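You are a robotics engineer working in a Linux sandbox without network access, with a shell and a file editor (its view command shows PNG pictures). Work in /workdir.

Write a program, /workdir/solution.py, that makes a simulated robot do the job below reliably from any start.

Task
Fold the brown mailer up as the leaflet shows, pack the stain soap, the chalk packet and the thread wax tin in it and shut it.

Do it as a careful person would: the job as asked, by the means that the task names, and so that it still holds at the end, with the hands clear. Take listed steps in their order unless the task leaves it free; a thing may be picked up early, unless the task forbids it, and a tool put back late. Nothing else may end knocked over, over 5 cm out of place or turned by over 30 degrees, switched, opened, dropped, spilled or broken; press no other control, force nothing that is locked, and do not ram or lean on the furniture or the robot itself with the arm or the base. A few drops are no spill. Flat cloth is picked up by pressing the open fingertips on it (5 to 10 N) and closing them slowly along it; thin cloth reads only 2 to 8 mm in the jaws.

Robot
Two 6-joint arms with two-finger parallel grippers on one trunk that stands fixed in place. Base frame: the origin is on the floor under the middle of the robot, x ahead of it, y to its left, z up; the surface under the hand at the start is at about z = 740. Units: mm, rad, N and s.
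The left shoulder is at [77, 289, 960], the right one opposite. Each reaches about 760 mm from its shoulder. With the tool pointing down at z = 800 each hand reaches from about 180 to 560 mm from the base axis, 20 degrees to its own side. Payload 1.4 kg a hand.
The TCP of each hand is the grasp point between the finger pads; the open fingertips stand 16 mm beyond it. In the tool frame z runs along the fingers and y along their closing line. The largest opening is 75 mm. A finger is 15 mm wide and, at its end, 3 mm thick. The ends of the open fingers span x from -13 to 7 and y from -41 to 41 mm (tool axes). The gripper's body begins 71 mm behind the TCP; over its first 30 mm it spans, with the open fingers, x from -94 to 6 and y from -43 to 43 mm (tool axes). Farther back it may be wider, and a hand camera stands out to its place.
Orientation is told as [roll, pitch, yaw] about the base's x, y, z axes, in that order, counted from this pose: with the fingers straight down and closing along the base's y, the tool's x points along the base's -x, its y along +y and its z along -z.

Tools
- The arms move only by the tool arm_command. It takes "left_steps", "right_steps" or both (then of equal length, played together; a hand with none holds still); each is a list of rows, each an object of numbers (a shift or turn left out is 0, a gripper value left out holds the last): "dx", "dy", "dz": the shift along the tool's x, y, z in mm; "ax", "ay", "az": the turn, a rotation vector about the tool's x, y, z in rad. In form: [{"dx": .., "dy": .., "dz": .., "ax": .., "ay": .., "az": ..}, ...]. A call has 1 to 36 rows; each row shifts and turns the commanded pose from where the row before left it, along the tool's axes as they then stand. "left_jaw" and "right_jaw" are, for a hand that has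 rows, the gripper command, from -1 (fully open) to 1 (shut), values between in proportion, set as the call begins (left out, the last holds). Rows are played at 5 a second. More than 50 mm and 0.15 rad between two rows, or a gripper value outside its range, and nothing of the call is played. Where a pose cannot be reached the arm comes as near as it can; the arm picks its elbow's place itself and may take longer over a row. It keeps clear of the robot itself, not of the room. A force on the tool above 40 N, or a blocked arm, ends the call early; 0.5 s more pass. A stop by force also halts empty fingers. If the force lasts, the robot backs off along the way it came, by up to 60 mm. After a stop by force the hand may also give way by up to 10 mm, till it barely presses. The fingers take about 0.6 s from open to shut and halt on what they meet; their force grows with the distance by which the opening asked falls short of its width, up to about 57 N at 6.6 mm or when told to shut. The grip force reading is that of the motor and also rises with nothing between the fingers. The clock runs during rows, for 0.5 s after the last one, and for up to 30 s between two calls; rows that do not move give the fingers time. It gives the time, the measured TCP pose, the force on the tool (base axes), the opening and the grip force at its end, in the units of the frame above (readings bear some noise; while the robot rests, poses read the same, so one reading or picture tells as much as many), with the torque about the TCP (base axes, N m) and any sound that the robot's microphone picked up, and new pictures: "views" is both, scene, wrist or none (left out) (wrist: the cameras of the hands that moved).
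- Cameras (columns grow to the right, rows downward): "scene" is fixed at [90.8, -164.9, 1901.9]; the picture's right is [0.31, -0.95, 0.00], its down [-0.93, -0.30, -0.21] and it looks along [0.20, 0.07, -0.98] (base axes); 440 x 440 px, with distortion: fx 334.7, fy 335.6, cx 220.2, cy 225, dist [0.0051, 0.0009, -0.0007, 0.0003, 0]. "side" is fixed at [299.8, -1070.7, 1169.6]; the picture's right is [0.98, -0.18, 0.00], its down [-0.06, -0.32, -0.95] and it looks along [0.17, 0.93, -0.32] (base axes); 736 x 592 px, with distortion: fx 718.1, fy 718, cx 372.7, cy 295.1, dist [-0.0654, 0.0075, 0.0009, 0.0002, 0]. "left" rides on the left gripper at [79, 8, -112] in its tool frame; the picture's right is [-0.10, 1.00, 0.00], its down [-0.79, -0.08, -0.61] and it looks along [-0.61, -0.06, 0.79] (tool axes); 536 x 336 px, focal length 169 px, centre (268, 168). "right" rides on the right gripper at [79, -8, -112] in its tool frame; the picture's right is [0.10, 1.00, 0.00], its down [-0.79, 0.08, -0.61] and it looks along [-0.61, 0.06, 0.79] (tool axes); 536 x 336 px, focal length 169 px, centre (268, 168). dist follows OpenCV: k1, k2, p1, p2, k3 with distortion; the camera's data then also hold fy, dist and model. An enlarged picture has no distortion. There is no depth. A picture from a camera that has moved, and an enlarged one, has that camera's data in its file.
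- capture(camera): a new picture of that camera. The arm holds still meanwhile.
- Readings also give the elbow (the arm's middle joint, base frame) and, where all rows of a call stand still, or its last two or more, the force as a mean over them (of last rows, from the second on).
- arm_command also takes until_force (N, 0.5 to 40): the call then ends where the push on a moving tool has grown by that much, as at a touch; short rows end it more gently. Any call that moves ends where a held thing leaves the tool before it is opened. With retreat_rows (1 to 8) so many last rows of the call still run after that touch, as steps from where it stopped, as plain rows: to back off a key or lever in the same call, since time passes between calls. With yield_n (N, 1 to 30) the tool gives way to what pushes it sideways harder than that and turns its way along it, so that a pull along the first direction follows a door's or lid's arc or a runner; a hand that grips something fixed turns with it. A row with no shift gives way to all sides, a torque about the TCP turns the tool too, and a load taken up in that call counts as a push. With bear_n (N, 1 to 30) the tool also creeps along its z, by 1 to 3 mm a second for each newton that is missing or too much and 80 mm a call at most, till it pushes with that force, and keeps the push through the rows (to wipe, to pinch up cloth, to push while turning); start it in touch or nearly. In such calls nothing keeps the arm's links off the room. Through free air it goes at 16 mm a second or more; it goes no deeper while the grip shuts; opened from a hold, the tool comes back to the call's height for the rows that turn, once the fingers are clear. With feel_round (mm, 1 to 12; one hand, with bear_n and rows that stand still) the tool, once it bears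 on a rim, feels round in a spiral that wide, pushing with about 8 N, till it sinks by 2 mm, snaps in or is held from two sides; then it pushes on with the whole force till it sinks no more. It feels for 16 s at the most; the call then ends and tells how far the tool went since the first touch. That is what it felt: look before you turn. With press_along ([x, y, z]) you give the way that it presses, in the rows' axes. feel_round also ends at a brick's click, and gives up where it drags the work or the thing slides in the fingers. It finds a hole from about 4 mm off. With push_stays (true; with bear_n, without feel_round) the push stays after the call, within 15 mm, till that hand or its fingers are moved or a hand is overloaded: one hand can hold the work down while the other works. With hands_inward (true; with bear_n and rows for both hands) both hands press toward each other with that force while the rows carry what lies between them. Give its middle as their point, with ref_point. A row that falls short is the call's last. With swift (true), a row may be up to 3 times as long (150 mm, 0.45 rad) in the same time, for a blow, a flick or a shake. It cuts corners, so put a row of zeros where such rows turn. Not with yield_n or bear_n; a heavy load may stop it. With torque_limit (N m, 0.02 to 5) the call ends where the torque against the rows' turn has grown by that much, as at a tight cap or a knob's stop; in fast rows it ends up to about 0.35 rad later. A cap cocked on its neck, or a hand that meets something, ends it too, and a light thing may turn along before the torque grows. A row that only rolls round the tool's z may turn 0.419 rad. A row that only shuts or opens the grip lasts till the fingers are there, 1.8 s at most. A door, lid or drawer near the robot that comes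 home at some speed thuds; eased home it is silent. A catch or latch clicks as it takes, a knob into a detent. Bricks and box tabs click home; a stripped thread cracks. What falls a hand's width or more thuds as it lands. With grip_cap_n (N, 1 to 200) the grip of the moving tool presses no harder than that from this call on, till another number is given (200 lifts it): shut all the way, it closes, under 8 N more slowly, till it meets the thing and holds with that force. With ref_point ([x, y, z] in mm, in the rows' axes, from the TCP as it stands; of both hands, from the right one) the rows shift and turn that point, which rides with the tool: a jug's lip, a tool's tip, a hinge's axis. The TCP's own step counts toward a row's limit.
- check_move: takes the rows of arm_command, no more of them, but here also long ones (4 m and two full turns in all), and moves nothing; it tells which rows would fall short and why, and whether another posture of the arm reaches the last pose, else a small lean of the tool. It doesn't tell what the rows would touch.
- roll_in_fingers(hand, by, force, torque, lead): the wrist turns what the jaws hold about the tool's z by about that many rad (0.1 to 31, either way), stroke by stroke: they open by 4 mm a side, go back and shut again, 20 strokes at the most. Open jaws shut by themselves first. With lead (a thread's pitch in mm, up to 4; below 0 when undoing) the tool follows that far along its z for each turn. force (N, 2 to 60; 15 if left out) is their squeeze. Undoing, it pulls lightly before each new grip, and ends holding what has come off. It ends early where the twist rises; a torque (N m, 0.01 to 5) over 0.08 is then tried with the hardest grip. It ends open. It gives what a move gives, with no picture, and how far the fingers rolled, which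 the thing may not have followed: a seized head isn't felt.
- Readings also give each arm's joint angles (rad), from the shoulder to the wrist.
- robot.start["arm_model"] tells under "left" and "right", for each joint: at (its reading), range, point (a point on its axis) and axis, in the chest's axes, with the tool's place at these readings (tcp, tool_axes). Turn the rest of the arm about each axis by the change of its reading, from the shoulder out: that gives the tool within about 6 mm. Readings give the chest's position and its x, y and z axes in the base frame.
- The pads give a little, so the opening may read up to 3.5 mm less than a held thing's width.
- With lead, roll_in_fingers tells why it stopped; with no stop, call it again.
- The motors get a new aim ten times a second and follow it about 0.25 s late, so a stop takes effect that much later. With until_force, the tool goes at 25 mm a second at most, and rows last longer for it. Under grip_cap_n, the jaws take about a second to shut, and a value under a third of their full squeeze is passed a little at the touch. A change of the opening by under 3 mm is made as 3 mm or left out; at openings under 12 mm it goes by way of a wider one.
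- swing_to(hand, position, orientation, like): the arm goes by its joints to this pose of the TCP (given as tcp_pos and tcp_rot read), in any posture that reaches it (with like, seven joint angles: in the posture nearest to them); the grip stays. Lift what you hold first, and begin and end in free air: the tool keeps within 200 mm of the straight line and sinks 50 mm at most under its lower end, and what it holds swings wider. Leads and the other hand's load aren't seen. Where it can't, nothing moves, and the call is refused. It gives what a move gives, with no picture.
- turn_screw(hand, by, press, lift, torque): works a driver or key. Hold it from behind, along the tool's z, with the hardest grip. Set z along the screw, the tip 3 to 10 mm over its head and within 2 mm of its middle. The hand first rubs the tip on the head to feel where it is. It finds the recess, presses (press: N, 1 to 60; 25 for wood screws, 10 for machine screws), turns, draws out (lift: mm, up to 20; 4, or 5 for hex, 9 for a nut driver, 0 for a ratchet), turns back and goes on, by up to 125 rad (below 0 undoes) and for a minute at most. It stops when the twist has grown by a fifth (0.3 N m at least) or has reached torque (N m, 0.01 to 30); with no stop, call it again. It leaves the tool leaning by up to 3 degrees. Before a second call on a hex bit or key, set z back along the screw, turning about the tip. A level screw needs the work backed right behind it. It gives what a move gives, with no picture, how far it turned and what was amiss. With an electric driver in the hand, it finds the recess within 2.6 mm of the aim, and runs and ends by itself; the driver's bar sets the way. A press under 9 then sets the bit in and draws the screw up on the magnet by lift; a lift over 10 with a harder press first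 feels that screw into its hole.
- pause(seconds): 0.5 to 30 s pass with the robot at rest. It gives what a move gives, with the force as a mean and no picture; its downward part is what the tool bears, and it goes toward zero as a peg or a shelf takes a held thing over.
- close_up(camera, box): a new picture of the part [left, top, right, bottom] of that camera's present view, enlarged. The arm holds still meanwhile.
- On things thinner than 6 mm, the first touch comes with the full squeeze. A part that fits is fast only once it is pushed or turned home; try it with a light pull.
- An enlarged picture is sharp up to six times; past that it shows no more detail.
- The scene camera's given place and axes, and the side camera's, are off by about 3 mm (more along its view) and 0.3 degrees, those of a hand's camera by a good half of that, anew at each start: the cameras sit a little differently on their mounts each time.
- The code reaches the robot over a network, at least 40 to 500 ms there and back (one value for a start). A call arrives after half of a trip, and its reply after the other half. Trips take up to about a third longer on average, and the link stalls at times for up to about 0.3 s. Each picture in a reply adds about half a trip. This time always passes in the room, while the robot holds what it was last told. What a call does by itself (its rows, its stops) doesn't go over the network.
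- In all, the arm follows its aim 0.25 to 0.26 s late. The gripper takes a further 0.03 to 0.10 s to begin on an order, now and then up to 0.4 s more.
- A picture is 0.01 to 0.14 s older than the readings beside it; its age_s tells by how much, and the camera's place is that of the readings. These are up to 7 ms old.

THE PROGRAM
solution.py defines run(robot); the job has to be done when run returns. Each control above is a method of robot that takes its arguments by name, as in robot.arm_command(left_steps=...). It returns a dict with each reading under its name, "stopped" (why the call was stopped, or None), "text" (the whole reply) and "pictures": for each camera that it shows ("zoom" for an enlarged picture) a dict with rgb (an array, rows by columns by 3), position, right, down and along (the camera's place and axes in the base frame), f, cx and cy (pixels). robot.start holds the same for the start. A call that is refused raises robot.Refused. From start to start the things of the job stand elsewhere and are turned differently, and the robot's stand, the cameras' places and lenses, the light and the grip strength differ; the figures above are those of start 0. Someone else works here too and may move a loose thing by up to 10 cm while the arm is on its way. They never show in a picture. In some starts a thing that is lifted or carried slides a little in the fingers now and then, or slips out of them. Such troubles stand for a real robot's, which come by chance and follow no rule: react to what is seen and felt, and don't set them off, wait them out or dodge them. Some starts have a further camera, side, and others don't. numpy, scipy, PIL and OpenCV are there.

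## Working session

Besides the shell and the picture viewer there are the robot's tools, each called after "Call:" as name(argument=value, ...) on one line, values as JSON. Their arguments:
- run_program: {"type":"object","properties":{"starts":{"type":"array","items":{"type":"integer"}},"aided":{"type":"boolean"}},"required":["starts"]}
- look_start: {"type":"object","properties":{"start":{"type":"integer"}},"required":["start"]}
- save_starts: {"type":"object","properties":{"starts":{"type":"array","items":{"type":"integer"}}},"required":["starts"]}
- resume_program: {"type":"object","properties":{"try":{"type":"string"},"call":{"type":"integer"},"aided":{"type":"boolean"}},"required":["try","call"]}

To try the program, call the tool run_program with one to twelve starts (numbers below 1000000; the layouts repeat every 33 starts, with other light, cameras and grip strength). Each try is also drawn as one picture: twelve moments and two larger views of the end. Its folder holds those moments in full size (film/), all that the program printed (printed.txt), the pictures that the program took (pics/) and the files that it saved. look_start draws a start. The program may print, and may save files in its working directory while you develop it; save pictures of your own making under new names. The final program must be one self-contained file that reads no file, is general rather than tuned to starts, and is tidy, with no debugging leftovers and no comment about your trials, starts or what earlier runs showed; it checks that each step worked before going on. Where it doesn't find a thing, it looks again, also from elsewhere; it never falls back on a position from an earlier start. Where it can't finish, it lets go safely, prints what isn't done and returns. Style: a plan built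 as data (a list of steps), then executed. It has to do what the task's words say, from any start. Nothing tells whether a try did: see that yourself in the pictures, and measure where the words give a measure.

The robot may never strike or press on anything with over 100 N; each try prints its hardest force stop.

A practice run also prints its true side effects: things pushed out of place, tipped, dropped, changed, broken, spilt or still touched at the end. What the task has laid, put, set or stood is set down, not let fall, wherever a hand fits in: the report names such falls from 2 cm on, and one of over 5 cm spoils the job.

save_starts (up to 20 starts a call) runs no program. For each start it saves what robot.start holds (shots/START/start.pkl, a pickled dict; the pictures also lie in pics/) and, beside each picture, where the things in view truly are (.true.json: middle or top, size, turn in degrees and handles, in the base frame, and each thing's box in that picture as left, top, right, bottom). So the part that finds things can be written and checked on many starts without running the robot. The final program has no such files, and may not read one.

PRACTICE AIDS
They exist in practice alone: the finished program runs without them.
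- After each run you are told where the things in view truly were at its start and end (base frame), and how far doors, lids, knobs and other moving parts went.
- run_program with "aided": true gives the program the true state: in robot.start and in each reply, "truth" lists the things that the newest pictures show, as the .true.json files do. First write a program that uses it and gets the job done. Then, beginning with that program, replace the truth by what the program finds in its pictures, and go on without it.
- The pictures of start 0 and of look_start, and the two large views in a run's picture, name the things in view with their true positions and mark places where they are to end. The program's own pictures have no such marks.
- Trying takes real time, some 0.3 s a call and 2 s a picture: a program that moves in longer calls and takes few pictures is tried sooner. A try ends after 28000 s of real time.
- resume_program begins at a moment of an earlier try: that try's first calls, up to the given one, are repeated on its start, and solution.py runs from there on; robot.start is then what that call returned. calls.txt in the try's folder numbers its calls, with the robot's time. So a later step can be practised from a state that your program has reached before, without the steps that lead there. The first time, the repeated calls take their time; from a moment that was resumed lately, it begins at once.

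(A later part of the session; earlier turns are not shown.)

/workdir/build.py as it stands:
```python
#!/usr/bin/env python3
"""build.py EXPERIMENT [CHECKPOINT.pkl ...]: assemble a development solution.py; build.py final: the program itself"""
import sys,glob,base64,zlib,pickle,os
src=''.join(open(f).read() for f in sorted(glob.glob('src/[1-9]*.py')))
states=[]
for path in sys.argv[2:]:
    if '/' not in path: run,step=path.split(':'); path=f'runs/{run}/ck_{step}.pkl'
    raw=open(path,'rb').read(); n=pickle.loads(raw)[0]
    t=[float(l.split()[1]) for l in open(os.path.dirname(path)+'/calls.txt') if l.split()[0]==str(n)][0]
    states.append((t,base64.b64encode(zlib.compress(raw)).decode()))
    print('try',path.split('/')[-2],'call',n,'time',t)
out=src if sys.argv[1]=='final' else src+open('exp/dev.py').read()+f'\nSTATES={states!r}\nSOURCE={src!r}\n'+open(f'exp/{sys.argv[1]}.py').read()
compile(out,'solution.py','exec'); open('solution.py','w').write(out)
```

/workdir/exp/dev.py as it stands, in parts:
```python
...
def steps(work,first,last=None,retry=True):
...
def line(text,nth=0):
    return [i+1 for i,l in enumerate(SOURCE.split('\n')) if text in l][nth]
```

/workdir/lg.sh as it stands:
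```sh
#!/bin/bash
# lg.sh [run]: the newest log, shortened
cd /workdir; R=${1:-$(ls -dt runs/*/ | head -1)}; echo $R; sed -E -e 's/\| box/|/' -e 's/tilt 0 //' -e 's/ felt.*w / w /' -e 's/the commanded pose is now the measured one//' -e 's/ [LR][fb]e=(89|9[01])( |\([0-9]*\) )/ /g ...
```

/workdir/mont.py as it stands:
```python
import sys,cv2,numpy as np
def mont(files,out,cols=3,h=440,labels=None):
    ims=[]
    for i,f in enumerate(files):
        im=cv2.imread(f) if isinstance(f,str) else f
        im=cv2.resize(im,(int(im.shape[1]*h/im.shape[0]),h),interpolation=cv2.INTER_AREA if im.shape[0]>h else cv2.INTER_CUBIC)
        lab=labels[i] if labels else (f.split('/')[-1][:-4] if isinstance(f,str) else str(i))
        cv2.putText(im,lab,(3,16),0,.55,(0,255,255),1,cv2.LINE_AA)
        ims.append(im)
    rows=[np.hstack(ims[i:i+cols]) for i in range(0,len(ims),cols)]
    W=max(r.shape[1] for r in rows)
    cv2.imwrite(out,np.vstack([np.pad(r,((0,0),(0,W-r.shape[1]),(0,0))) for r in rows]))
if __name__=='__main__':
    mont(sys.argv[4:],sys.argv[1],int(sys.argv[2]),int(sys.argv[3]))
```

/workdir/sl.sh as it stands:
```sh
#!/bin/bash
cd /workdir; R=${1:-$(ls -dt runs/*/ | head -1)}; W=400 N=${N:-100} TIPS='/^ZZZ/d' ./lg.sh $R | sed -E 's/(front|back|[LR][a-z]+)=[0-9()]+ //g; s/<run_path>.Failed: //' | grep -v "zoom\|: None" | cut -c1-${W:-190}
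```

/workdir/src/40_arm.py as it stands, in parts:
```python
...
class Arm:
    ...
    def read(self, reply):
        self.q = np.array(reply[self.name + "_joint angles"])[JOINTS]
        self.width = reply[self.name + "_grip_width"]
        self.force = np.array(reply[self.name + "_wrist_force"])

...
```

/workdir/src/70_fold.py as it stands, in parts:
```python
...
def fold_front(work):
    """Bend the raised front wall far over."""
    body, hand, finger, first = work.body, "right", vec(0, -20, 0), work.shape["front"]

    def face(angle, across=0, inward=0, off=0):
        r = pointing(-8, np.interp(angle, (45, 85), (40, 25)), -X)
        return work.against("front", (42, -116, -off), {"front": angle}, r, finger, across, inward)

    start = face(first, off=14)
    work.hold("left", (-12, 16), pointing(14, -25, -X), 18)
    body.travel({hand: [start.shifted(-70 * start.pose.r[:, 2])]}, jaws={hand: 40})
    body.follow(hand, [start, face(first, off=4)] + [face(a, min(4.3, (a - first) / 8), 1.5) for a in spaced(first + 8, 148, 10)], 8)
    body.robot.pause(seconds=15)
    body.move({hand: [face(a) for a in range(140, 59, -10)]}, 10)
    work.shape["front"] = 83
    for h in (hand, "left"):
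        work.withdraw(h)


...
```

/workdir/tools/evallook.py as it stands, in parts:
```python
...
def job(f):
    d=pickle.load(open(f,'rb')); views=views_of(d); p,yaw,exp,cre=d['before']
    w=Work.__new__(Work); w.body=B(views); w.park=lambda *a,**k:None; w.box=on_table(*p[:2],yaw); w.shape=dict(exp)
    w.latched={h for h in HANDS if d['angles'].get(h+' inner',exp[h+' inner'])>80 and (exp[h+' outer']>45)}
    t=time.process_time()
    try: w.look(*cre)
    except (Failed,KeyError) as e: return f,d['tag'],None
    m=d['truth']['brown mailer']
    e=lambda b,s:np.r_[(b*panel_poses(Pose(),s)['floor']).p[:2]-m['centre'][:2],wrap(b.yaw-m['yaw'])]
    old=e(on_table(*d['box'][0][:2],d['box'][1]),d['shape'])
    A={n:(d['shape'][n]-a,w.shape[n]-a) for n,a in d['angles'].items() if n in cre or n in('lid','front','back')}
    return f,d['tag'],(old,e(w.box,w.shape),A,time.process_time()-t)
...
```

```bash
cd /workdir && python3 - <<'E'
p='src/70_fold.py'; s=open(p).read()
old='''    work.shape["front"] = 83
'''
assert old in s
open(p,'w').write(s.replace(old,'''    work.shape.update(floor=0, front=83)
'''))
p='tools/evallook.py'; s=open(p).read()
s=s.replace("    t=time.process_time()\n","    if not d['tag'].startswith(('crease','calib','slide','clear_t')): w.shape['floor']=0\n    t=time.process_time()\n")
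open(p,'w').write(s)
E
(timeout 1500 python3 tools/evallook.py 'crease|fold|roll|pack|clear_l|shut|slide' 146_start* 143_start* > v/eval.txt 2>&1 &) ; sleep 1; ls runs | grep 146; R=runs/146_start314;  N=400 W=200 ./lg.sh $R | grep -E "^\[" | sed -n '/fold_ears_l/,/pack_soap/p' | head -40;  N=400 W=220 ./lg.sh runs/146_start182 | sed -n '/fold_back/,/fold_ears_l/p' | head -20; N=999 ./lg.sh runs/146_start281 | grep -B6 -A6 TROUBLE
```

```text
146_start149
146_start182
146_start215
146_start248
146_start281
146_start314
[359] fold_ears_l: floor=0 front=74 back=72 Lfe=72 Rfe=87 Lbe=95 | 418 9 -88 err -1.1 -6.4 -0.1
[359] TROUBLE in fold_ears_l : <run_path>.Failed: the left front ear stands at 74 degrees @ []
[361] trouble: floor=0 front=74 back=72 Lfe=72 Rfe=87 Lbe=95 | 418 9 -88 err -1.1 -6.4 -0.1
[364] fold_ears_l: floor=0 front=74(69) back=72 Lfe=72(82) Rfe=87 Lbe=95 | 418 9 -88 err -1.1 -6.5 -0.1
[367] fold_ears_l: floor=0 front=74(69) back=72 Lfe=72(82) Rfe=87 Lbe=95 | 418 9 -88 err -1.1 -6.4 -0.1
[413] TROUBLE in roll_side_r : <run_path>.Failed: the right side wall does not fold shut @ ['roll_side:1811', 'squeeze:1772']
[415] trouble: floor=0 front=85 back=79(87) Lfe=72(82) Rfe=70(88) Lbe=94 Rbe=87 Router=0(50) Rtop=-0(30) | 428 -6 -88 err -11.1 8.6 -0.1
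[425] roll_side_r: floor=0 front=82 back=80 Lfe=72 Rfe=70 Rbe=87 Rtop=-0 Rinner=-0 | 428 -6 -88 err -1.5 -6.9 -0.2
[483] TROUBLE in roll_side_r : <run_path>.Failed: the right side wall does not fold shut @ ['roll_side:1811', 'squeeze:1772']
[485] trouble: floor=0 front=86 back=84 Lfe=72 Rfe=78(89) Lbe=95 Rbe=94(87) Router=0(50) Rtop=0(30) Rinner=-1(45) | 430 -9 -86 err -3.5 -3.9 -2.2
[497] roll_side_r: floor=0 front=84 Lfe=72 Rfe=70 Router=0 Rtop=0(6) Rinner=-1 | 430 -9 -86 err -1.0 -7.1 -0.3
[526] TROUBLE in roll_side_r : <run_path>.Failed: the front wall is not between the fingers @ ['roll_side:1797', 'pinch_front:1087', 'pinch:1075']
[528] trouble: floor=0 front=79(85) back=85 Lfe=72 Lbe=95 Rtop=0(6) Rinner=-0 lid=-0 | 414 -19 -79 err 15.0 2.9 -7.3
[536] roll_side_r: floor=0 front=79 Lfe=72 Rfe=87 Rtop=0(4) Rinner=-0 | 414 -19 -79 err -1.0 -7.5 -0.0
[554] roll_side_r: floor=0 front=84 Lfe=72 Rfe=87 Router=0 Rtop=0(4) Rinner=-0 | 417 4 -90 err -0.8 -6.6 -0.3
[564] TROUBLE in roll_side_r : <run_path>.Failed: the front wall is not between the fingers @ ['roll_side:1797', 'pinch_front:1087', 'pinch:1075']
[566] trouble: floor=0 front=77(84) back=81(87) Lfe=72 Rfe=87 Lbe=95 Rbe=88 lid=-0 | 403 -4 -83 err 13.2 1.4 -7.3
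[573] roll_side_r: floor=0 front=78 back=82 Lfe=72 Rfe=87 Lbe=95 Rtop=0 Rinner=-0 | 403 -4 -83 err -0.6 -6.6 -0.1
[629] roll_side_r: front=86(90) Lfe=72 | 407 -5 -81 err -1.3 -6.6 0.2
[647] roll_side_l: front=90 back=88 Lfe=72 | 420 4 -90 err -0.9 -6.9 -0.3
[724] roll_side_l: front=88 | 420 5 -93 err -1.3 -6.4 0.2
[725] pack_soap: front=88 | 420 5 -93 err -1.2 -6.2 0.2
[279] fold_back: floor=0 front=84 back=86 Lfe=-1 Rfe=-1 Lbe=-10 lid=0 | 419 -11 -27 err 1.7 -9.7 0.2
[297] fold_ears_r: floor=0 front=86(108) Lfe=-1 | 412 10 -89 err -21.2 -8.6 -0.9
[297] TROUBLE in fold_ears_r : <run_path>.Failed: the mailer has not come to its place @ ['place_square:1660', 'shift_mailer:1647']
     l tip [-248.1 -110.6  302.1] miss [ 0.7 -0.3  2.1] read [-2.  -0.1  2.2] w 75.0
     r tip [ 250.6 -112.   300.7] miss [-0.6 -1.   0.7] read [-0.  -1.2 -3.2] w 75.0
[299] trouble: floor=0 front=86(108) Lfe=-1 | 412 10 -89 err -21.2 -8.6 -0.9
[302] fold_ears_r: floor=0 front=86(108) Lfe=-1 Rfe=-1 | 412 10 -89 err -20.9 -8.5 -0.9
   note 345 ['stopped in row 1 (right hand): the force on the tool passed its limit at 40 N (the readings are from after the stop); ']
[345] TROUBLE in fold_ears_r : <run_path>.Failed: an arm was stopped in row 1 (right hand): the force on the tool passed its limit at 40 N (the readings are from after the stop) @ ['fold_ears:1701', 'fold_ear:1680', 'fol
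     l tip [-158.5  -16.2    4.1] miss [0. 0. 0.] read [ 2.4 -0.  -4.9] w 0.0
     r tip [91.7 -1.9  7.4] miss [0. 0. 0.] read [-0.3  0.2 -3.5] w 0.0
[347] trouble: floor=0 front=70(108) back=82(62) Lfe=-1 Lbe=-10(-22) Rbe=-8(89) | 398 10 -94 err -6.9 -8.5 4.1
[355] fold_ears_r: floor=0 front=72(66) back=84 Lfe=-1 Rfe=50(-10) Rbe=-8(-2) | 397 16 -95 err 1.6 -8.7 -0.5
[410] fold_ears_r: floor=0 front=66(62) back=72 Lfe=-1(90) Rfe=72(91) Rbe=88 | 396 15 -96 err 1.5 -8.8 0.2
[442] fold_ears_l: floor=0 front=68 back=74 Lfe=-1 Rfe=72 Rbe=88 | 394 17 -95 err 1.9 -8.7 0.0
    [68] scene stain soap: 514 479 90 true 508 479 749 y-89 t0
    [70] left stain soap: 515 479 90 true 508 479 749 y-89 t0
    [84] left stain soap: 561 530 25 true 548 528 749 y-155 t0
[88] clear_table:  | 551 210 65 err 2.5 -2.4 0.2
[97] slide_blank:  | 546 134 45 err 2.1 -1.9 -0.6
   note 100 ['stopped in row 7 (right hand): the force on the tool passed its limit at 40 N (the readings are from after the stop); ']
[100] TROUBLE in slide_blank : <run_path>.Failed: an arm was stopped in row 7 (right hand): the force on the tool passed its limit at 40 N (the readings are from after the stop) @ ['slide_bl
     l tip [  0.3 219.3   3.4] miss [0. 0. 0.] read [-3.8  3.4 -2.2] w 0.0
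     r tip [-105.4   28.7    5.2] miss [0. 0. 0.] read [2.1 0.4 0.2] w 0.0
[102] trouble:  | 541 111 37 err 7.1 21.1 7.4
[108] slide_blank:  | 540 110 37 err 2.3 -1.9 -0.6
[117] slide_blank:  | 478 -19 -5 err 1.6 -1.9 -0.6
[125] slide_blank:  | 449 -32 -19 err 1.6 -1.5 -0.0
```

```bash
cd /workdir && R=runs/146_start314; ls $R | grep -E "^s0" | sed -n 18,45p | tr '\n' ' '; grep -n "" $R/log.txt | sed -n '/\[367\]/,/\[573\]/p' | cut -c1-230
```

```text
s017_trouble.jpg s018_trouble.jpg s019_fold_ears_l.jpg s020_fold_ears_l.jpg s021_trouble.jpg s022_trouble.jpg s023_roll_side_r.jpg s024_trouble.jpg s025_trouble.jpg s026_roll_side_r.jpg s027_trouble.jpg s028_trouble.jpg s029_roll_side_r.jpg s030_roll_side_r.jpg s031_trouble.jpg s032_trouble.jpg s033_roll_side_r.jpg s034_roll_side_r.jpg s035_roll_side_l.jpg s036_roll_side_l.jpg s037_pack_soap.jpg s038_pack_soap.jpg s039_pack_packet.jpg s040_pack_packet.jpg s041_pack_tin.jpg s042_pack_tin.jpg s043_clear_lane.jpg s044_fold_wing_r.jpg 33:[367] fold_ears_l: floor=0 front=74(69) back=72 Lfe=72(82) Rfe=87 Lbe=95 | box 418 9 -88 tilt 0 err -1.1 -6.4 -0.1
34:[413] TROUBLE in roll_side_r : <run_path>.Failed: the right side wall does not fold shut @ ['roll_side:1811', 'squeeze:1772']
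35:     l tip [-53.5 -57.7  44.4] miss [ 4.5  3.2 -7.1] read [-0.1  0.3 -4.5] felt w 2.4
36:     r tip [91.4 18.1 27.7] miss [-7.1  3.1  4.7] read [ 2.   0.1 -2.4] felt w 0.0
37:[415] trouble: floor=0 front=85 back=79(87) Lfe=72(82) Rfe=70(88) Lbe=94 Rbe=87 Router=0(50) Rtop=-0(30) | box 428 -6 -88 tilt 0 err -11.1 8.6 -0.1
38:[425] roll_side_r: floor=0 front=82 back=80 Lfe=72 Rfe=70 Rbe=87 Rtop=-0 Rinner=-0 | box 428 -6 -88 tilt 0 err -1.5 -6.9 -0.2
39:[483] TROUBLE in roll_side_r : <run_path>.Failed: the right side wall does not fold shut @ ['roll_side:1811', 'squeeze:1772']
40:     l tip [-58.2 -63.1  39.6] miss [-0.2  1.7 -1. ] read [  0.9   0.6 -10.4] felt w 2.2
41:     r tip [97.8 27.2 34.1] miss [-0.7 12.2 11.1] read [ 1.   2.1 -5. ] felt w 2.2
42:[485] trouble: floor=0 front=86 back=84 Lfe=72 Rfe=78(89) Lbe=95 Rbe=94(87) Router=0(50) Rtop=0(30) Rinner=-1(45) | box 430 -9 -86 tilt 0 err -3.5 -3.9 -2.2
43:[497] roll_side_r: floor=0 front=84 Lfe=72 Rfe=70 Router=0 Rtop=0(6) Rinner=-1 | box 430 -9 -86 tilt 0 err -1.0 -7.1 -0.3
44:[526] TROUBLE in roll_side_r : <run_path>.Failed: the front wall is not between the fingers @ ['roll_side:1797', 'pinch_front:1087', 'pinch:1075']
45:     l tip [-59.5 -64.7  39. ] miss [-1.5  0.1 -1.6] read [ 2.2  1.8 -1.3] felt w 0.0
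46:     r tip [256.7 -17.9 140.5] miss [-3.3  2.2  0.6] read [2.3 3.7 0.1] felt w 0.0
47:[528] trouble: floor=0 front=79(85) back=85 Lfe=72 Lbe=95 Rtop=0(6) Rinner=-0 lid=-0 | box 414 -19 -79 tilt 0 err 15.0 2.9 -7.3
48:[536] roll_side_r: floor=0 front=79 Lfe=72 Rfe=87 Rtop=0(4) Rinner=-0 | box 414 -19 -79 tilt 0 err -1.0 -7.5 -0.0
49:[554] roll_side_r: floor=0 front=84 Lfe=72 Rfe=87 Router=0 Rtop=0(4) Rinner=-0 | box 417 4 -90 tilt 0 err -0.8 -6.6 -0.3
50:[564] TROUBLE in roll_side_r : <run_path>.Failed: the front wall is not between the fingers @ ['roll_side:1797', 'pinch_front:1087', 'pinch:1075']
51:     l tip [-57.7 -63.8  40.9] miss [ 0.3  0.2 -1.9] read [ 1.   0.  -2.3] felt w 0.0
52:     r tip [ 248.6 -136.5  297.1] miss [ 0.5 -1.7 -2.9] read [-0.9 -0.3 -1. ] felt w 75.0
53:[566] trouble: floor=0 front=77(84) back=81(87) Lfe=72 Rfe=87 Lbe=95 Rbe=88 lid=-0 | box 403 -4 -83 tilt 0 err 13.2 1.4 -7.3
54:[573] roll_side_r: floor=0 front=78 back=82 Lfe=72 Rfe=87 Lbe=95 Rtop=0 Rinner=-0 | box 403 -4 -83 tilt 0 err -0.6 -6.6 -0.1
```

```bash
cd /workdir && R=runs/146_start314; python3 mont.py v/a.png 4 380 $R/s021_trouble.jpg $R/s022_trouble.jpg $R/s024_trouble.jpg $R/s025_trouble.jpg $R/s027_trouble.jpg $R/s028_trouble.jpg $R/s031_trouble.jpg $R/s032_trouble.jpg; cat v/eval.txt
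```

```text
399
```

View /workdir/v/a.png

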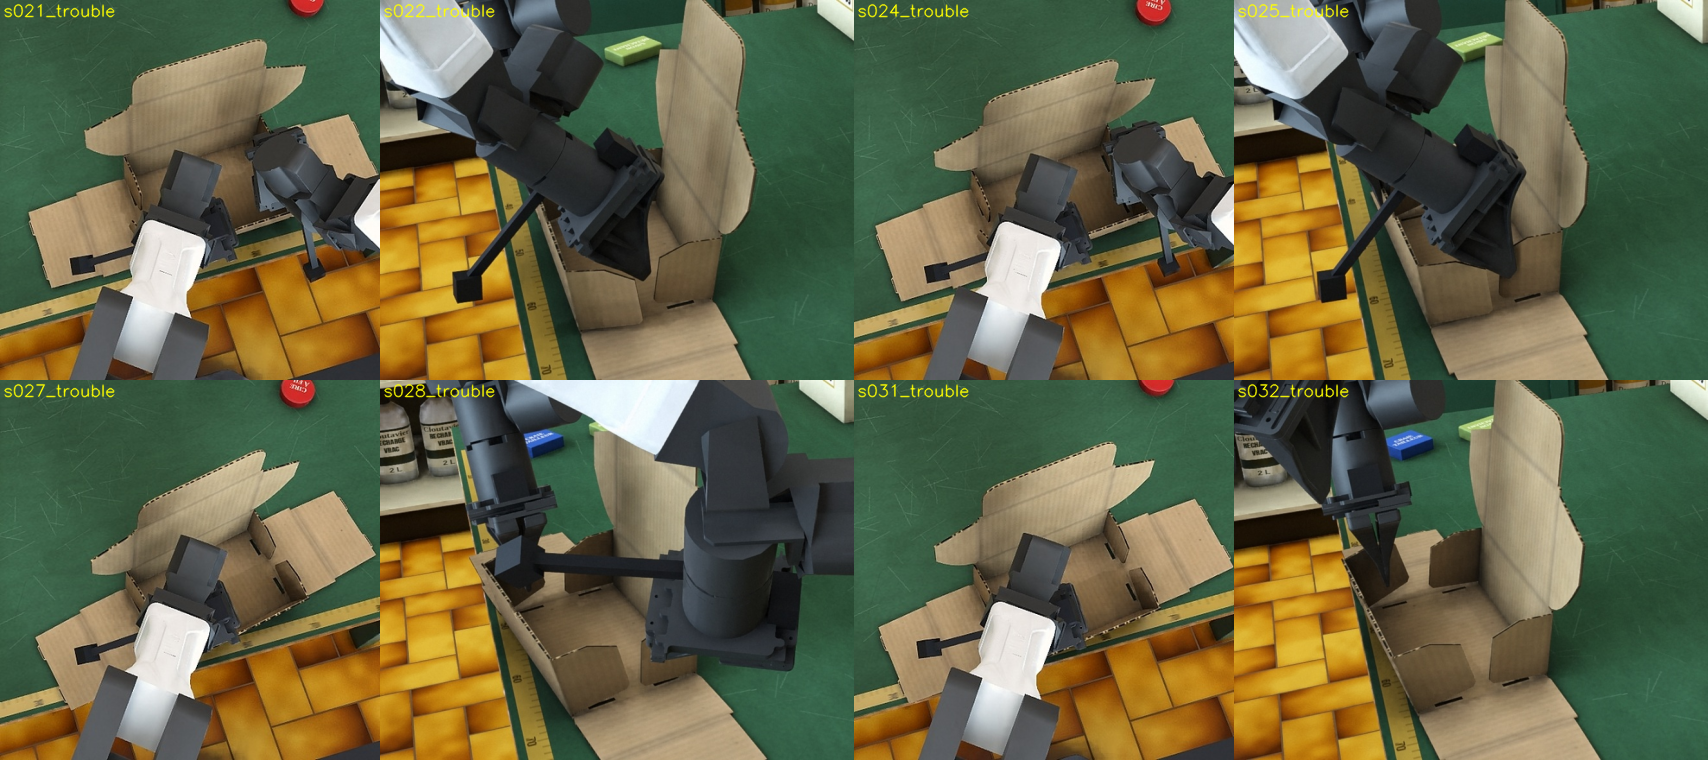

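```bash
cd /workdir && cat > exp/t1.py <<'E'
def experiment(work,nxt):
    global TRACE,STOP
    STOP=2
    TRACE=lambda f,l,n: 3 if f in('stand_back_wall','pinch_front','catch') or f=='curl_flap' or f=='roll_side' and l<line('if raised:') else 0
    steps(work,nxt,nxt)
E
python3 build.py t1 146_start314:roll_side_r 146_start314:roll_side_r_2
```

```text
try 146_start314 call 367 time 852.0
try 146_start314 call 491 time 1124.5
```

Call:
resume_program(try="146_start314", call=367, aided=true)

```text
start 314: the program ran to its end; ended at 1090 s after 126 calls; force stops 0; side effects: order box front is still touched; picture: runs/147_start314/film.png
truly, at the start (base frame, mm): brown mailer middle [551.0, 210.0, 741.0], turned 65.0 degrees; stain soap middle [641.0, 537.0, 749.0], turned -88.0 degrees; brown mailer inside top [547.0, 211.0, 743.0], turned 65.0 degrees; chalk packet middle [556.0, 517.0, 748.0], turned 42.0 degrees; thread wax tin middle [687.0, -256.0, 748.0], turned 53.0 degrees; brown mailer left inner wall middle [462.0, 16.0, 741.0], turned to 0.0 degrees (shut 90.0, open 0.0); brown mailer left lid wing middle [328.0, 182.0, 741.0], turned to 0.0 degrees (shut 90.0, open 0.0); brown mailer left back ear middle [412.0, 133.0, 741.0], turned to 0.0 degrees (shut 90.0, open 0.0); brown mailer left wall top middle [478.0, 50.0, 741.0], turned to 0.0 degrees (shut 90.0, open 0.0); brown mailer left outer wall middle [493.0, 84.0, 741.0], turned to 0.0 degrees (shut 90.0, open 0.0); brown mailer tuck flap middle [295.0, 327.0, 741.0], turned to -0.0 degrees (shut 90.0, open 0.0); brown mailer lid middle [378.0, 289.0, 741.0], turned to -0.0 degrees (shut 90.0, open 0.0); brown mailer left front ear middle [584.0, 54.0, 741.0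], turned to -0.0 degrees (shut 90.0, open 0.0); brown mailer right lid wing middle [427.0, 397.0, 741.0], turned to 0.0 degrees (shut 90.0, open 0.0); brown mailer back wall middle [464.0, 250.0, 741.0], turned to -0.0 degrees (shut 90.0, open 0.0)
truly, at the end (base frame, mm): brown mailer middle [427.0, -19.0, 741.0], turned -92.0 degrees; stain soap middle [552.0, 535.0, 749.0], turned -155.0 degrees; brown mailer inside top [431.0, -19.0, 743.0], turned -92.0 degrees; chalk packet middle [432.0, 518.0, 748.0], turned 29.0 degrees; thread wax tin middle [687.0, -256.0, 748.0], turned 53.0 degrees; brown mailer left front ear middle [392.0, 90.0, 777.0], turned to 72.2 degrees (shut 90.0, open 0.0); brown mailer right back ear middle [465.0, -121.0, 779.0], turned to 87.1 degrees (shut 90.0, open 0.0); brown mailer right front ear middle [385.0, -127.0, 777.0], turned to 69.9 degrees (shut 90.0, open 0.0); brown mailer right outer wall middle [423.0, -157.0, 742.0], turned to 0.0 degrees (shut 90.0, open 0.0); brown mailer front wall middle [363.0, -17.0, 776.0], turned to 84.7 degrees (shut 90.0, open 0.0); brown mailer left outer wall middle [431.0, 119.0, 742.0], turned to 0.0 degrees (shut 90.0, open 0.0); brown mailer back wall middle [495.0, -21.0, 776.0], turned to 79.6 degrees (shut 90.0, open 0.0); brown mailer left back ear middle [470.0, 78.0, 779.0], turned to 94.5 degrees (shut 90.0, open 0.0); brown mailer right wall top middle [422.0, -195.0, 742.0], turned to -0.0 degrees (shut 90.0, open 0.0); brown mailer left wall top middle [432.0, 157.0, 742.0], turned to 0.7 degrees (shut 90.0, open 0.0); brown mailer right lid wing middle [509.0, -139.0, 869.0], turned to 0.2 degrees (shut 90.0, open 0.0)
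truly, parts that move: brown mailer left inner wall turns from 90 (shut) to 0 (open) degrees: 0 at the start, 0 to 0.5 on the way, 0.1 at the end; brown mailer left lid wing turns from 90 (shut) to 0 (open) degrees: 0 at the start, 0 to 0.4 on the way, 0.3 at the end; brown mailer left back ear turns from 90 (shut) to 0 (open) degrees: 0 at the start, -24.8 to 160.2 on the way, 94.5 at the end; brown mailer left wall top turns from 90 (shut) to 0 (open) degrees: 0 at the start, -0.6 to 1 on the way, 0.7 at the end; brown mailer left outer wall turns from 90 (shut) to 0 (open) degrees: 0 at the start, -0.1 to 2 on the way, 0 at the end; brown mailer tuck flap turns from 90 (shut) to 0 (open) degrees: -0 at the start, -0 to 0.2 on the way, 0.1 at the end; brown mailer lid turns from 90 (shut) to 0 (open) degrees: -0 at the start, -0.3 to 2.2 on the way, -0.3 at the end; brown mailer left front ear turns from 90 (shut) to 0 (open) degrees: -0 at the start, -7.8 to 151.7 on the way, 72.2 at the end
Trouble at 'roll the right side wall in': the front wall is not between the fingers.
Trouble at 'roll the right side wall in': the right side wall does not fold shut.
```

```bash
cd /workdir; N=200 ./sl.sh | sed -E 's/ read \[[^]]*\]//' | head -150; cat v/eval.txt
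```

```text
runs/147_start314/
    368 stand_back_wall:1728 l tip [-99.4  53.3  99.3] miss [-2.3 -3.8 -5.1] w 0.0
[369] stand_back_wall1728: floor=0 lid=0 | 418 9 -88 err -1.1 -6.4 -0.1
    370 stand_back_wall:1729 l tip [-101.3   50.8   88. ] miss [-4.2 -1.  -2.4] w 0.0
[371] stand_back_wall1729: floor=0 lid=0 | 418 9 -88 err -1.1 -6.4 -0.1
    372 stand_back_wall:1729 l tip [-97.9  47.7  81. ] miss [-0.8 -0.6 -0. ] w 0.0
[373] stand_back_wall1729: floor=0 lid=0 | 418 9 -88 err -1.1 -6.4 -0.1
    375 stand_back_wall:1730 l tip [-123.2  -24.4   21.2] miss [-26.  -46.6 -40.8] w 0.0
[376] stand_back_wall1730: floor=0 lid=0 | 409 7 -84 err 7.9 -4.4 -4.1
    377 roll_side:1810 l tip [-188.   -15.8  128.1] miss [ 2.   4.2 -1.9] w 0.0
[378] roll_side1810: floor=0 lid=0 | 411 4 -84 err 5.9 -1.4 -4.1
    379 pinch_front:1099 l tip [-85.2 -70.6 111.5] miss [ 1.3 -6.3 -3.9] w 44.2
[380] pinch_front1099: floor=0 lid=0 | 411 4 -84 err 5.9 -1.4 -4.1
    381 pinch_front:1100 l tip [-75.7 -63.8  87.7] miss [-1.4 -1.  -0.3] w 44.2
[382] pinch_front1100: floor=0 lid=0 | 411 4 -84 err 5.9 -1.4 -4.1
    383 pinch_front:1100 l tip [-70.5 -63.9  72.5] miss [-6.4 -2.2  7.4] w 44.4
[384] pinch_front1100: floor=0 lid=0 | 411 4 -84 err 5.9 -1.4 -4.1
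    385 pinch_front:1100 l tip [-59.8 -69.   42.5] miss [-1.8 -8.1 -9. ] w 44.2
[386] pinch_front1100: floor=21(4) lid=0 | 446 -11 -87 tilt 21 err -29.1 13.6 -1.1
[387] TROUBLE in roll_side_r : the front wall is not between the fingers @ ['roll_side:1811', 'pinch_front:1101', 'pinch:1089']
     l tip [-52.4 -57.7  43.7] miss [ 5.6  3.1 -7.8] w 0.0
     r tip [ 247.9 -148.8  296.7] miss [-0.1 -3.7 -3.3] w 74.8
[389] trouble: floor=0 lid=0 | 451 -14 -87 err -34.1 16.6 -1.1
[396] roll_side_r: floor=0 | 449 -13 -86 err -1.2 -6.6 -0.6
[414] roll_side_r: floor=0 | 421 -1 -92 err -0.8 -5.9 0.2
    415 stand_back_wall:1728 l tip [-90.7  28.4  97.9] miss [ 5.  -6.8 -3.1] w 0.0
[416] stand_back_wall1728: floor=0 lid=0 | 421 -1 -92 err -0.8 -5.9 0.2
    417 stand_back_wall:1729 l tip [-93.9  30.2  84.5] miss [ 1.8 -2.7 -1.7] w 0.0
[418] stand_back_wall1729: floor=0 lid=0 | 421 -1 -92 err -0.8 -5.9 0.2
    419 stand_back_wall:1729 l tip [-93.   30.   76.2] miss [ 2.7 -1.5 -0.1] w 0.0
[420] stand_back_wall1729: floor=0 lid=0 | 421 -1 -92 err -0.8 -5.9 0.2
    421 stand_back_wall:1730 l tip [-119.2  -12.5   28.3] miss [-23.5 -29.7 -30.1] w 0.0
[422] stand_back_wall1730: floor=0 lid=0 | 410 -1 -87 err 10.2 -5.9 -4.8
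    423 roll_side:1810 l tip [-192.2  -15.4  125.6] miss [-2.2  4.6 -4.4] w 0.0
[424] roll_side1810: floor=0 lid=0 | 411 -3 -87 err 9.2 -3.9 -4.8
    425 pinch_front:1099 l tip [-90.6 -72.3 102. ] miss [-4.1 -4.2 -2.5] w 43.6
[426] pinch_front1099: floor=0 lid=0 | 411 -3 -87 err 9.2 -3.9 -4.8
    427 pinch_front:1100 l tip [-76.5 -68.2  76.7] miss [-2.3 -1.5 -0.5] w 43.6
[428] pinch_front1100: floor=0 lid=0 | 411 -3 -87 err 9.2 -3.9 -4.8
    429 pinch_front:1100 l tip [-74.5 -69.   71.4] miss [-10.4  -3.5  17.1] w 43.8
[430] pinch_front1100: floor=0 lid=0 | 411 -3 -87 err 9.2 -3.9 -4.8
    431 pinch_front:1100 l tip [-55.7 -66.4  27.5] miss [  2.3  -1.6 -13.1] w 43.6
[432] pinch_front1100: floor=0 lid=-0 | 440 -16 -90 err -19.8 9.1 -1.8
    434 pinch_front:1102 l tip [-48.7 -56.   29.4] miss [  9.3   8.8 -11.2] w 2.2
[435] pinch_front1102: floor=0 lid=-0 | 429 -20 -91 err -8.8 13.1 -0.8
    436 curl_flap:1751 r tip [254.4 -12.1  68.5] miss [ 4.1 -4.2 -5. ] w 39.6
[437] curl_flap1751: floor=0 | 429 -20 -91 err -8.8 13.1 -0.8
    438 catch:1150 r tip [235.2 -10.2  11.4] miss [ 3.9 -2.2 -0.1] w 39.6
[439] catch1150: floor=0 | 429 -20 -91 err -8.8 13.1 -0.8
    440 catch:1151 r tip [235.2  -8.5   5.6] miss [ 3.9 -0.5  2.1] w 39.6
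[441] catch1151: floor=0 Router=-0 Rtop=-0 | 429 -20 -91 err -8.8 13.1 -0.8
    442 catch:1154 r tip [217.7  -8.5   7.9] miss [-8.6  0.2  2.2] w 39.6
[443] catch1154: floor=0 Rtop=-0 | 429 -20 -91 err -8.8 13.1 -0.8
    444 catch:1160 r tip [227.4 -12.5   7.2] miss [-2.2 -4.  -2.9] w 39.6
[445] catch1160: floor=0 Rtop=-0 | 429 -20 -91 err -8.8 13.1 -0.8
    446 catch:1150 r tip [234.2 -10.5   9.3] miss [-0.1 -2.5 -2.1] w 39.6
[447] catch1150: floor=0 Rtop=-0 | 429 -20 -91 err -8.8 13.1 -0.8
    448 catch:1151 r tip [234.3  -8.9   5.8] miss [ 0.  -0.9  2.3] w 39.6
[449] catch1151: floor=0 Router=-0 Rtop=-0 | 429 -20 -91 err -8.8 13.1 -0.8
    450 catch:1154 r tip [204.9  -7.8  10.5] miss [-21.4   0.8   4.6] w 39.6
[451] catch1154: floor=0 Rtop=-0 | 429 -20 -91 err -8.8 13.1 -0.8
    452 catch:1160 r tip [218.6 -10.2   9.1] miss [ 2.  -2.6 -2.6] w 39.6
[453] catch1160: floor=0 Rtop=-0 | 429 -20 -91 err -8.8 13.1 -0.8
    454 catch:1150 r tip [236.9 -12.2  11.8] miss [-0.4 -4.2  0.3] w 39.6
[455] catch1150: floor=0 Rtop=-0 | 429 -20 -91 err -8.8 13.1 -0.8
    456 catch:1151 r tip [237.2 -10.9   6.1] miss [-0.1 -2.9  2.6] w 39.6
[457] catch1151: floor=0 Router=-0 Rtop=-0 | 429 -20 -91 err -8.8 13.1 -0.8
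    458 catch:1154 r tip [205.7 -10.   10.2] miss [-20.6   0.7   3.9] w 39.6
[459] catch1154: floor=0 Rtop=-0 | 429 -20 -91 err -8.8 13.1 -0.8
    460 catch:1160 r tip [218.3 -11.4  10. ] miss [ 1.1 -1.7 -1.5] w 39.6
[461] catch1160: floor=0 Rtop=-0 | 429 -20 -91 err -8.8 13.1 -0.8
    462 curl_flap:1757 r tip [280.1 -10.4  13.7] miss [ 5.1 -0.4 -3.3] w 0.0
[463] curl_flap1757: floor=0 Rtop=-0 | 428 -20 -91 err -7.8 13.1 -0.8
    464 curl_flap:1758 r tip [257.4 -11.9   9. ] miss [ 2.4 -1.9  0. ] w 0.0
[465] curl_flap1758: floor=0 Rtop=-0 | 428 -20 -91 err -7.8 13.1 -0.8
    466 curl_flap:1758 r tip [234.6 -15.4   6.2] miss [-3.4 -5.4 -2.8] w 0.0
[467] curl_flap1758: floor=0 Rtop=-0 | 428 -20 -91 err -7.8 13.1 -0.8
    468 curl_flap:1760 r tip [229.8  -7.1  32.7] miss [-2.1  3.6  4.8] w 0.0
[469] curl_flap1760: floor=0 Rtop=-0 | 428 -20 -91 err -7.8 13.1 -0.8
    470 curl_flap:1760 r tip [216.9 -12.2  56.4] miss [-2.5 -0.8  2.5] w 0.0
[471] curl_flap1760: floor=0 Rtop=-0 | 428 -20 -92 err -7.8 13.1 0.2
    472 curl_flap:1760 r tip [204.4 -12.   73.7] miss [-1.3 -0.9 -0.3] w 15.0
[473] curl_flap1760: floor=0 Rtop=-0 | 428 -20 -92 err -7.8 13.1 0.2
    474 curl_flap:1760 r tip [185.2  -8.6  89.9] miss [ 0.9 -2.6 -0.6] w 31.9
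[475] curl_flap1760: floor=0 Rtop=-0 | 428 -20 -92 err -7.8 13.1 0.2
    476 curl_flap:1760 r tip [158.4  -4.   94.9] miss [-0.4 -3.  -2.9] w 48.0
[477] curl_flap1760: floor=0 Rtop=-0 | 428 -20 -92 err -7.8 13.1 0.2
    478 curl_flap:1760 r tip [130.5   2.1  93. ] miss [ 0.4 -2.1 -3.7] w 60.1
[479] curl_flap1760: floor=0 Rtop=-0 | 428 -20 -92 err -7.8 13.1 0.2
[491] TROUBLE in roll_side_r : the right side wall does not fold shut @ ['roll_side:1825', 'squeeze:1786']
     l tip [-52.5 -57.2  30.2] miss [  5.5   7.6 -10.5] w 2.2
     r tip [90.7 17.5 28.2] miss [-7.8  2.5  5.2] w 0.0
[493] trouble: floor=0 Rtop=-0(30) | 427 -19 -92 err -6.8 12.1 0.2
399
```

```bash
cd /workdir && R=runs/147_start314; ls $R | grep stand_back; python3 mont.py v/a.png 4 420 $R/s*stand_back*.jpg; cat v/eval.txt; sed -n 1,200p src/40_arm.py
```

```text
s000_stand_back_wall1728.jpg
s001_stand_back_wall1729.jpg
s002_stand_back_wall1729.jpg
s003_stand_back_wall1730.jpg
s013_stand_back_wall1728.jpg
s014_stand_back_wall1729.jpg
s015_stand_back_wall1729.jpg
s016_stand_back_wall1730.jpg
399


# ---------------------------------------------------------------- the arms

TIP = Pose((0, 0, 16))
DOWN = np.diag([-1.0, 1.0, -1.0])
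JOINTS = [0, 1, 3, 4, 5, 6]
# a hand's camera, palm and wrist as balls, each with the upper front corner of the space
# round the robot's beam that it must not enter
BULK = [((79, 0, -128), 2, (190, 440, 885)), ((-44, 0, -105), 50, (190, 440, 950)), ((-44, 0, -212), 53, (190, 440, 885))]


def berth(tip):
    """How many mm a hand at this pose stays off the robot's beam."""
    return min(np.linalg.norm(np.maximum(np.abs(tip(part)) - corner, 0)) - radius for part, radius, corner in BULK)


class Arm:
    """One arm's kinematics, its calibration and what it was last told.

    Poses are those of the point between the fingertips.
    """

    PLAY = np.radians([0.23, 0.07, 0.03, 0.05, 0.09, 0.07])
    SAG = np.radians([0, 0.04, 0.05, 0.6, 1.05, 0])
    STIFFNESS = vec(80, 80, 80, 10, 10, 10)
    # joint zeros, base shift, base tilt, camera shift, camera turn, extra sag
    SPREAD = np.r_[0.02, 0.02, 0.02, 0.04, 0.04, 0.04, 12, 8, 5, 0.01, 0.025, [1.7] * 3, [0.004] * 3, 0.001, 0.005]

    def __init__(self, name, start):
        self.name = name
        model = start["arm_model"][name]
        self.zero = np.array(model["at"])[JOINTS]
        self.low, self.high = np.array(model["range"])[JOINTS].T
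        chest = Pose(start["chest position"], np.array(start["chest axes"]).T)
        self.points = chest(np.array(model["point"])[JOINTS])
        self.axes = np.array([unit(chest.r @ a) for a in np.array(model["axis"])[JOINTS]])
        u, _, v = np.linalg.svd(np.array(model["tool_axes"]).T)
        self.home = chest * Pose(model["tcp"], u @ v) * TIP
        self.errors = np.zeros(len(self.SPREAD))
        self.sightings = []
        self.read(start)
        self.mount = self.nominal(self.q).inverse() * View(start["pictures"][name]).pose
        self.stand()

    def stand(self):
        """Take the arm as it stands for what it is told."""
        self.aim, self.sent = self.q.copy(), self.q.copy()
        self.way, self.trim, self.push = np.zeros((3, 6))
        self.goal = self.pose()

    def read(self, reply):
        self.q = np.array(reply[self.name + "_joint angles"])[JOINTS]
        self.width = reply[self.name + "_grip_width"]
        self.force = np.array(reply[self.name + "_wrist_force"])

    def chain(self, q):
        """The tip's pose, and the joints' points and axes."""
        p, r, points, axes = np.zeros(3), np.eye(3), [], []
        for point, axis, angle in zip(self.points, self.axes, q - self.zero):
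            o, a = p + r @ point, r @ axis
            step = rot(a * angle)
            p, r = o + step @ (p - o), step @ r
            points.append(o)
            axes.append(a)
        return Pose(p, r) * self.home, np.array(points), np.array(axes)

    def nominal(self, q):
        return self.chain(q)[0]

    def weight(self, q):
        """The torque of the arm's own weight on each joint."""
        tip, points, axes = self.chain(q)
        masses = np.array([(points[1] + points[2]) / 2, (points[2] + points[3]) / 2, points[4], tip((-40, 0, -126))])
        carried = np.array([[0, 0, 0, 0], [1.2, 1, 0.7, 0.8], [0, 1, 0.7, 0.8], [0, 0, 0.7, 0.8],
                            [0, 0, 0, 0.8], [0, 0, 0, 0.8]])
        levers = carried @ masses - carried.sum(1)[:, None] * points
        return -0.00981 * (levers[:, 1] * axes[:, 0] - levers[:, 0] * axes[:, 1])

    def true(self, q, play=0, errors=None, weight=None):
        """Where the tip really is at these readings."""
        e = self.errors if errors is None else errors
        weight = self.weight(q) if weight is None else weight
        sag = (self.SAG + vec(0, e[17], 0, e[18], 0, 0)) * weight
        tip = self.nominal(q + e[:6] + sag - self.PLAY * play)
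        tilt = rot(vec(e[9], e[10], 0))
        return Pose(self.points[0] + e[6:9] + tilt @ (tip.p - self.points[0]), tilt @ tip.r)

    def play(self):
        return np.clip((self.sent - self.q) / vec(0.004, 0.01, 0.01, 0.01, 0.01, 0.01), -1, 1)

    def strain(self):
        """The torque that each joint surely puts on the world, beyond its friction."""
        lag, drag = self.sent - self.q, self.drag(self.q)
        return self.STIFFNESS * (lag - np.clip(lag, -drag, drag))

    def pose(self):
        return self.true(self.q, self.play(), weight=self.weight(self.q) - self.strain())

    def torques(self, q, push):
        return self.jacobian(q).T @ push / 1000

    def bearable(self, q, push):
        """As much of a push as leaves no joint so far behind its command that the arm counts as blocked."""
        return push / max(1, (np.abs(self.torques(q, push)) / self.STIFFNESS + self.drag(q)).max() / 0.155)

    def lens(self, errors=None):
        e = self.errors if errors is None else errors
        return self.mount.nudged(e[11:17])

    def jacobian(self, q):
        tip, points, axes = self.chain(q)
        return np.vstack([np.cross(axes, tip.p - points).T, axes.T])

    def solve(self, pose, q, push=np.zeros(6), free=np.ones(6)):
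        """The readings near q that bring the tip nearest to a pose by the free joints, and the pose that they give."""
        weights = np.repeat((1, 30), 3)
        for _ in range(25):
            tip = self.true(q, weight=self.weight(q) - self.torques(q, push))
            step = np.linalg.lstsq(weights[:, None] * self.jacobian(q) * free, weights * tip.twist_to(pose), rcond=None)[0]
            if np.abs(step).max() < 1e-4:
                break
            q = q + step * min(1, 0.4 / np.abs(step).max())
        return q, tip

    def reach(self, pose, q, push=np.zeros(6)):
        """As `solve`, within the joints' ranges; for their sake the hand may be turned a little off the pose."""
        low, high, free = np.maximum(self.low + 0.09, (-9, -9, 0.35, -9, -9, -9)), self.high - 0.09, np.ones(6)
        for _ in range(3):
            q, tip = self.solve(pose, q, push, free)
            inside = (low <= q + 1e-6) & (q - 1e-6 <= high)
            if inside.all() and np.linalg.norm(tip.twist_to(pose) / np.repeat((3, 0.2), 3)) < 1:
                return q, tip
            q, free = np.clip(q, low, high), free * inside
        raise Failed(f"the {self.name} hand cannot reach {pose.p.round()}")

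    def slack(self, pose):
        """How many degrees the joints stay off their limits at this pose, or how many mm the hand stays off the robot's beam."""
        q, tip = self.solve(pose, self.zero)
        if np.linalg.norm(tip.p - pose.p) > 0.5:
            return -1
        return min(berth(self.nominal(q)), np.degrees(min((q - self.low).min(), (self.high - q).min(), q[2] - 0.25)))

    def drag(self, q):
        """By how much each joint trails its command for friction."""
        return np.radians([0.25, np.clip(0.175 * self.weight(q)[1] - 0.3, 0.5, 2), 0.9, 0.8, 0.85, 0.85])

    def command(self):
        """The joint command that brings the arm to rest at its aim."""
        spring = self.torques(self.aim, self.push) / self.STIFFNESS
        return np.clip(self.aim + self.drag(self.aim) * self.way + self.trim + spring, self.low + 0.04, self.high - 0.04)

    def learn(self, lens, information):
        """Refit the calibration with one more measured pose of the hand's camera."""
        spread = 0.3 * np.linalg.inv(information) + np.diag(np.repeat((0.5, 0.0015), 3) ** 2)
        self.sightings.append((self.q, self.play(), self.weight(self.q), lens,
                               np.linalg.cholesky(np.linalg.inv(spread)).T))

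        def misses(scaled):
            e = scaled * self.SPREAD
            return np.concatenate([scaled] + [w @ (self.true(q, play, e, weight) * self.lens(e)).twist_to(seen)
                                              for q, play, weight, seen, w in self.sightings])

        fit = least_squares(misses, self.errors / self.SPREAD, loss="soft_l1", f_scale=2, max_nfev=12)
        self.errors = fit.x * self.SPREAD
        self.goal = self.true(self.aim)


def between(start, waypoints, step, angle):
    """Poses from start through the waypoints, at most step mm and angle rad apart."""
    poses = []
    for goal in waypoints:
        twist = start.twist_to(goal)
        n = max(1, int(np.ceil(max(np.linalg.norm(twist[:3]) / step, np.linalg.norm(twist[3:]) / angle) - 1e-6)))
        poses += [start.nudged(twist * (i + 1) / n) for i in range(n)]
        start = goal
    return poses


class Waypoint(namedtuple("Waypoint", "pose wrench")):
    """A pose of the fingertips, and the force and torque (N mm) that they are to put on the world there."""

    def __new__(cls, pose, force=(0, 0, 0), torque=(0, 0, 0)):
        return super().__new__(cls, pose, np.r_[force, torque].astype(float))

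    def shifted(self, by):
        return Waypoint(self.pose.shifted(by))


class Body:
    """Moves the two arms and takes pictures."""

    def __init__(self, robot):
        self.robot = robot
        self.arms = {h: Arm(h, robot.start) for h in HANDS}
        self.lenses = {camera: View(robot.start["pictures"][camera]) for camera in CAMERAS}
        self.overhead = self.lenses["scene"].pose
        self.clicks = 0

    def call(self, control, **arguments):
```

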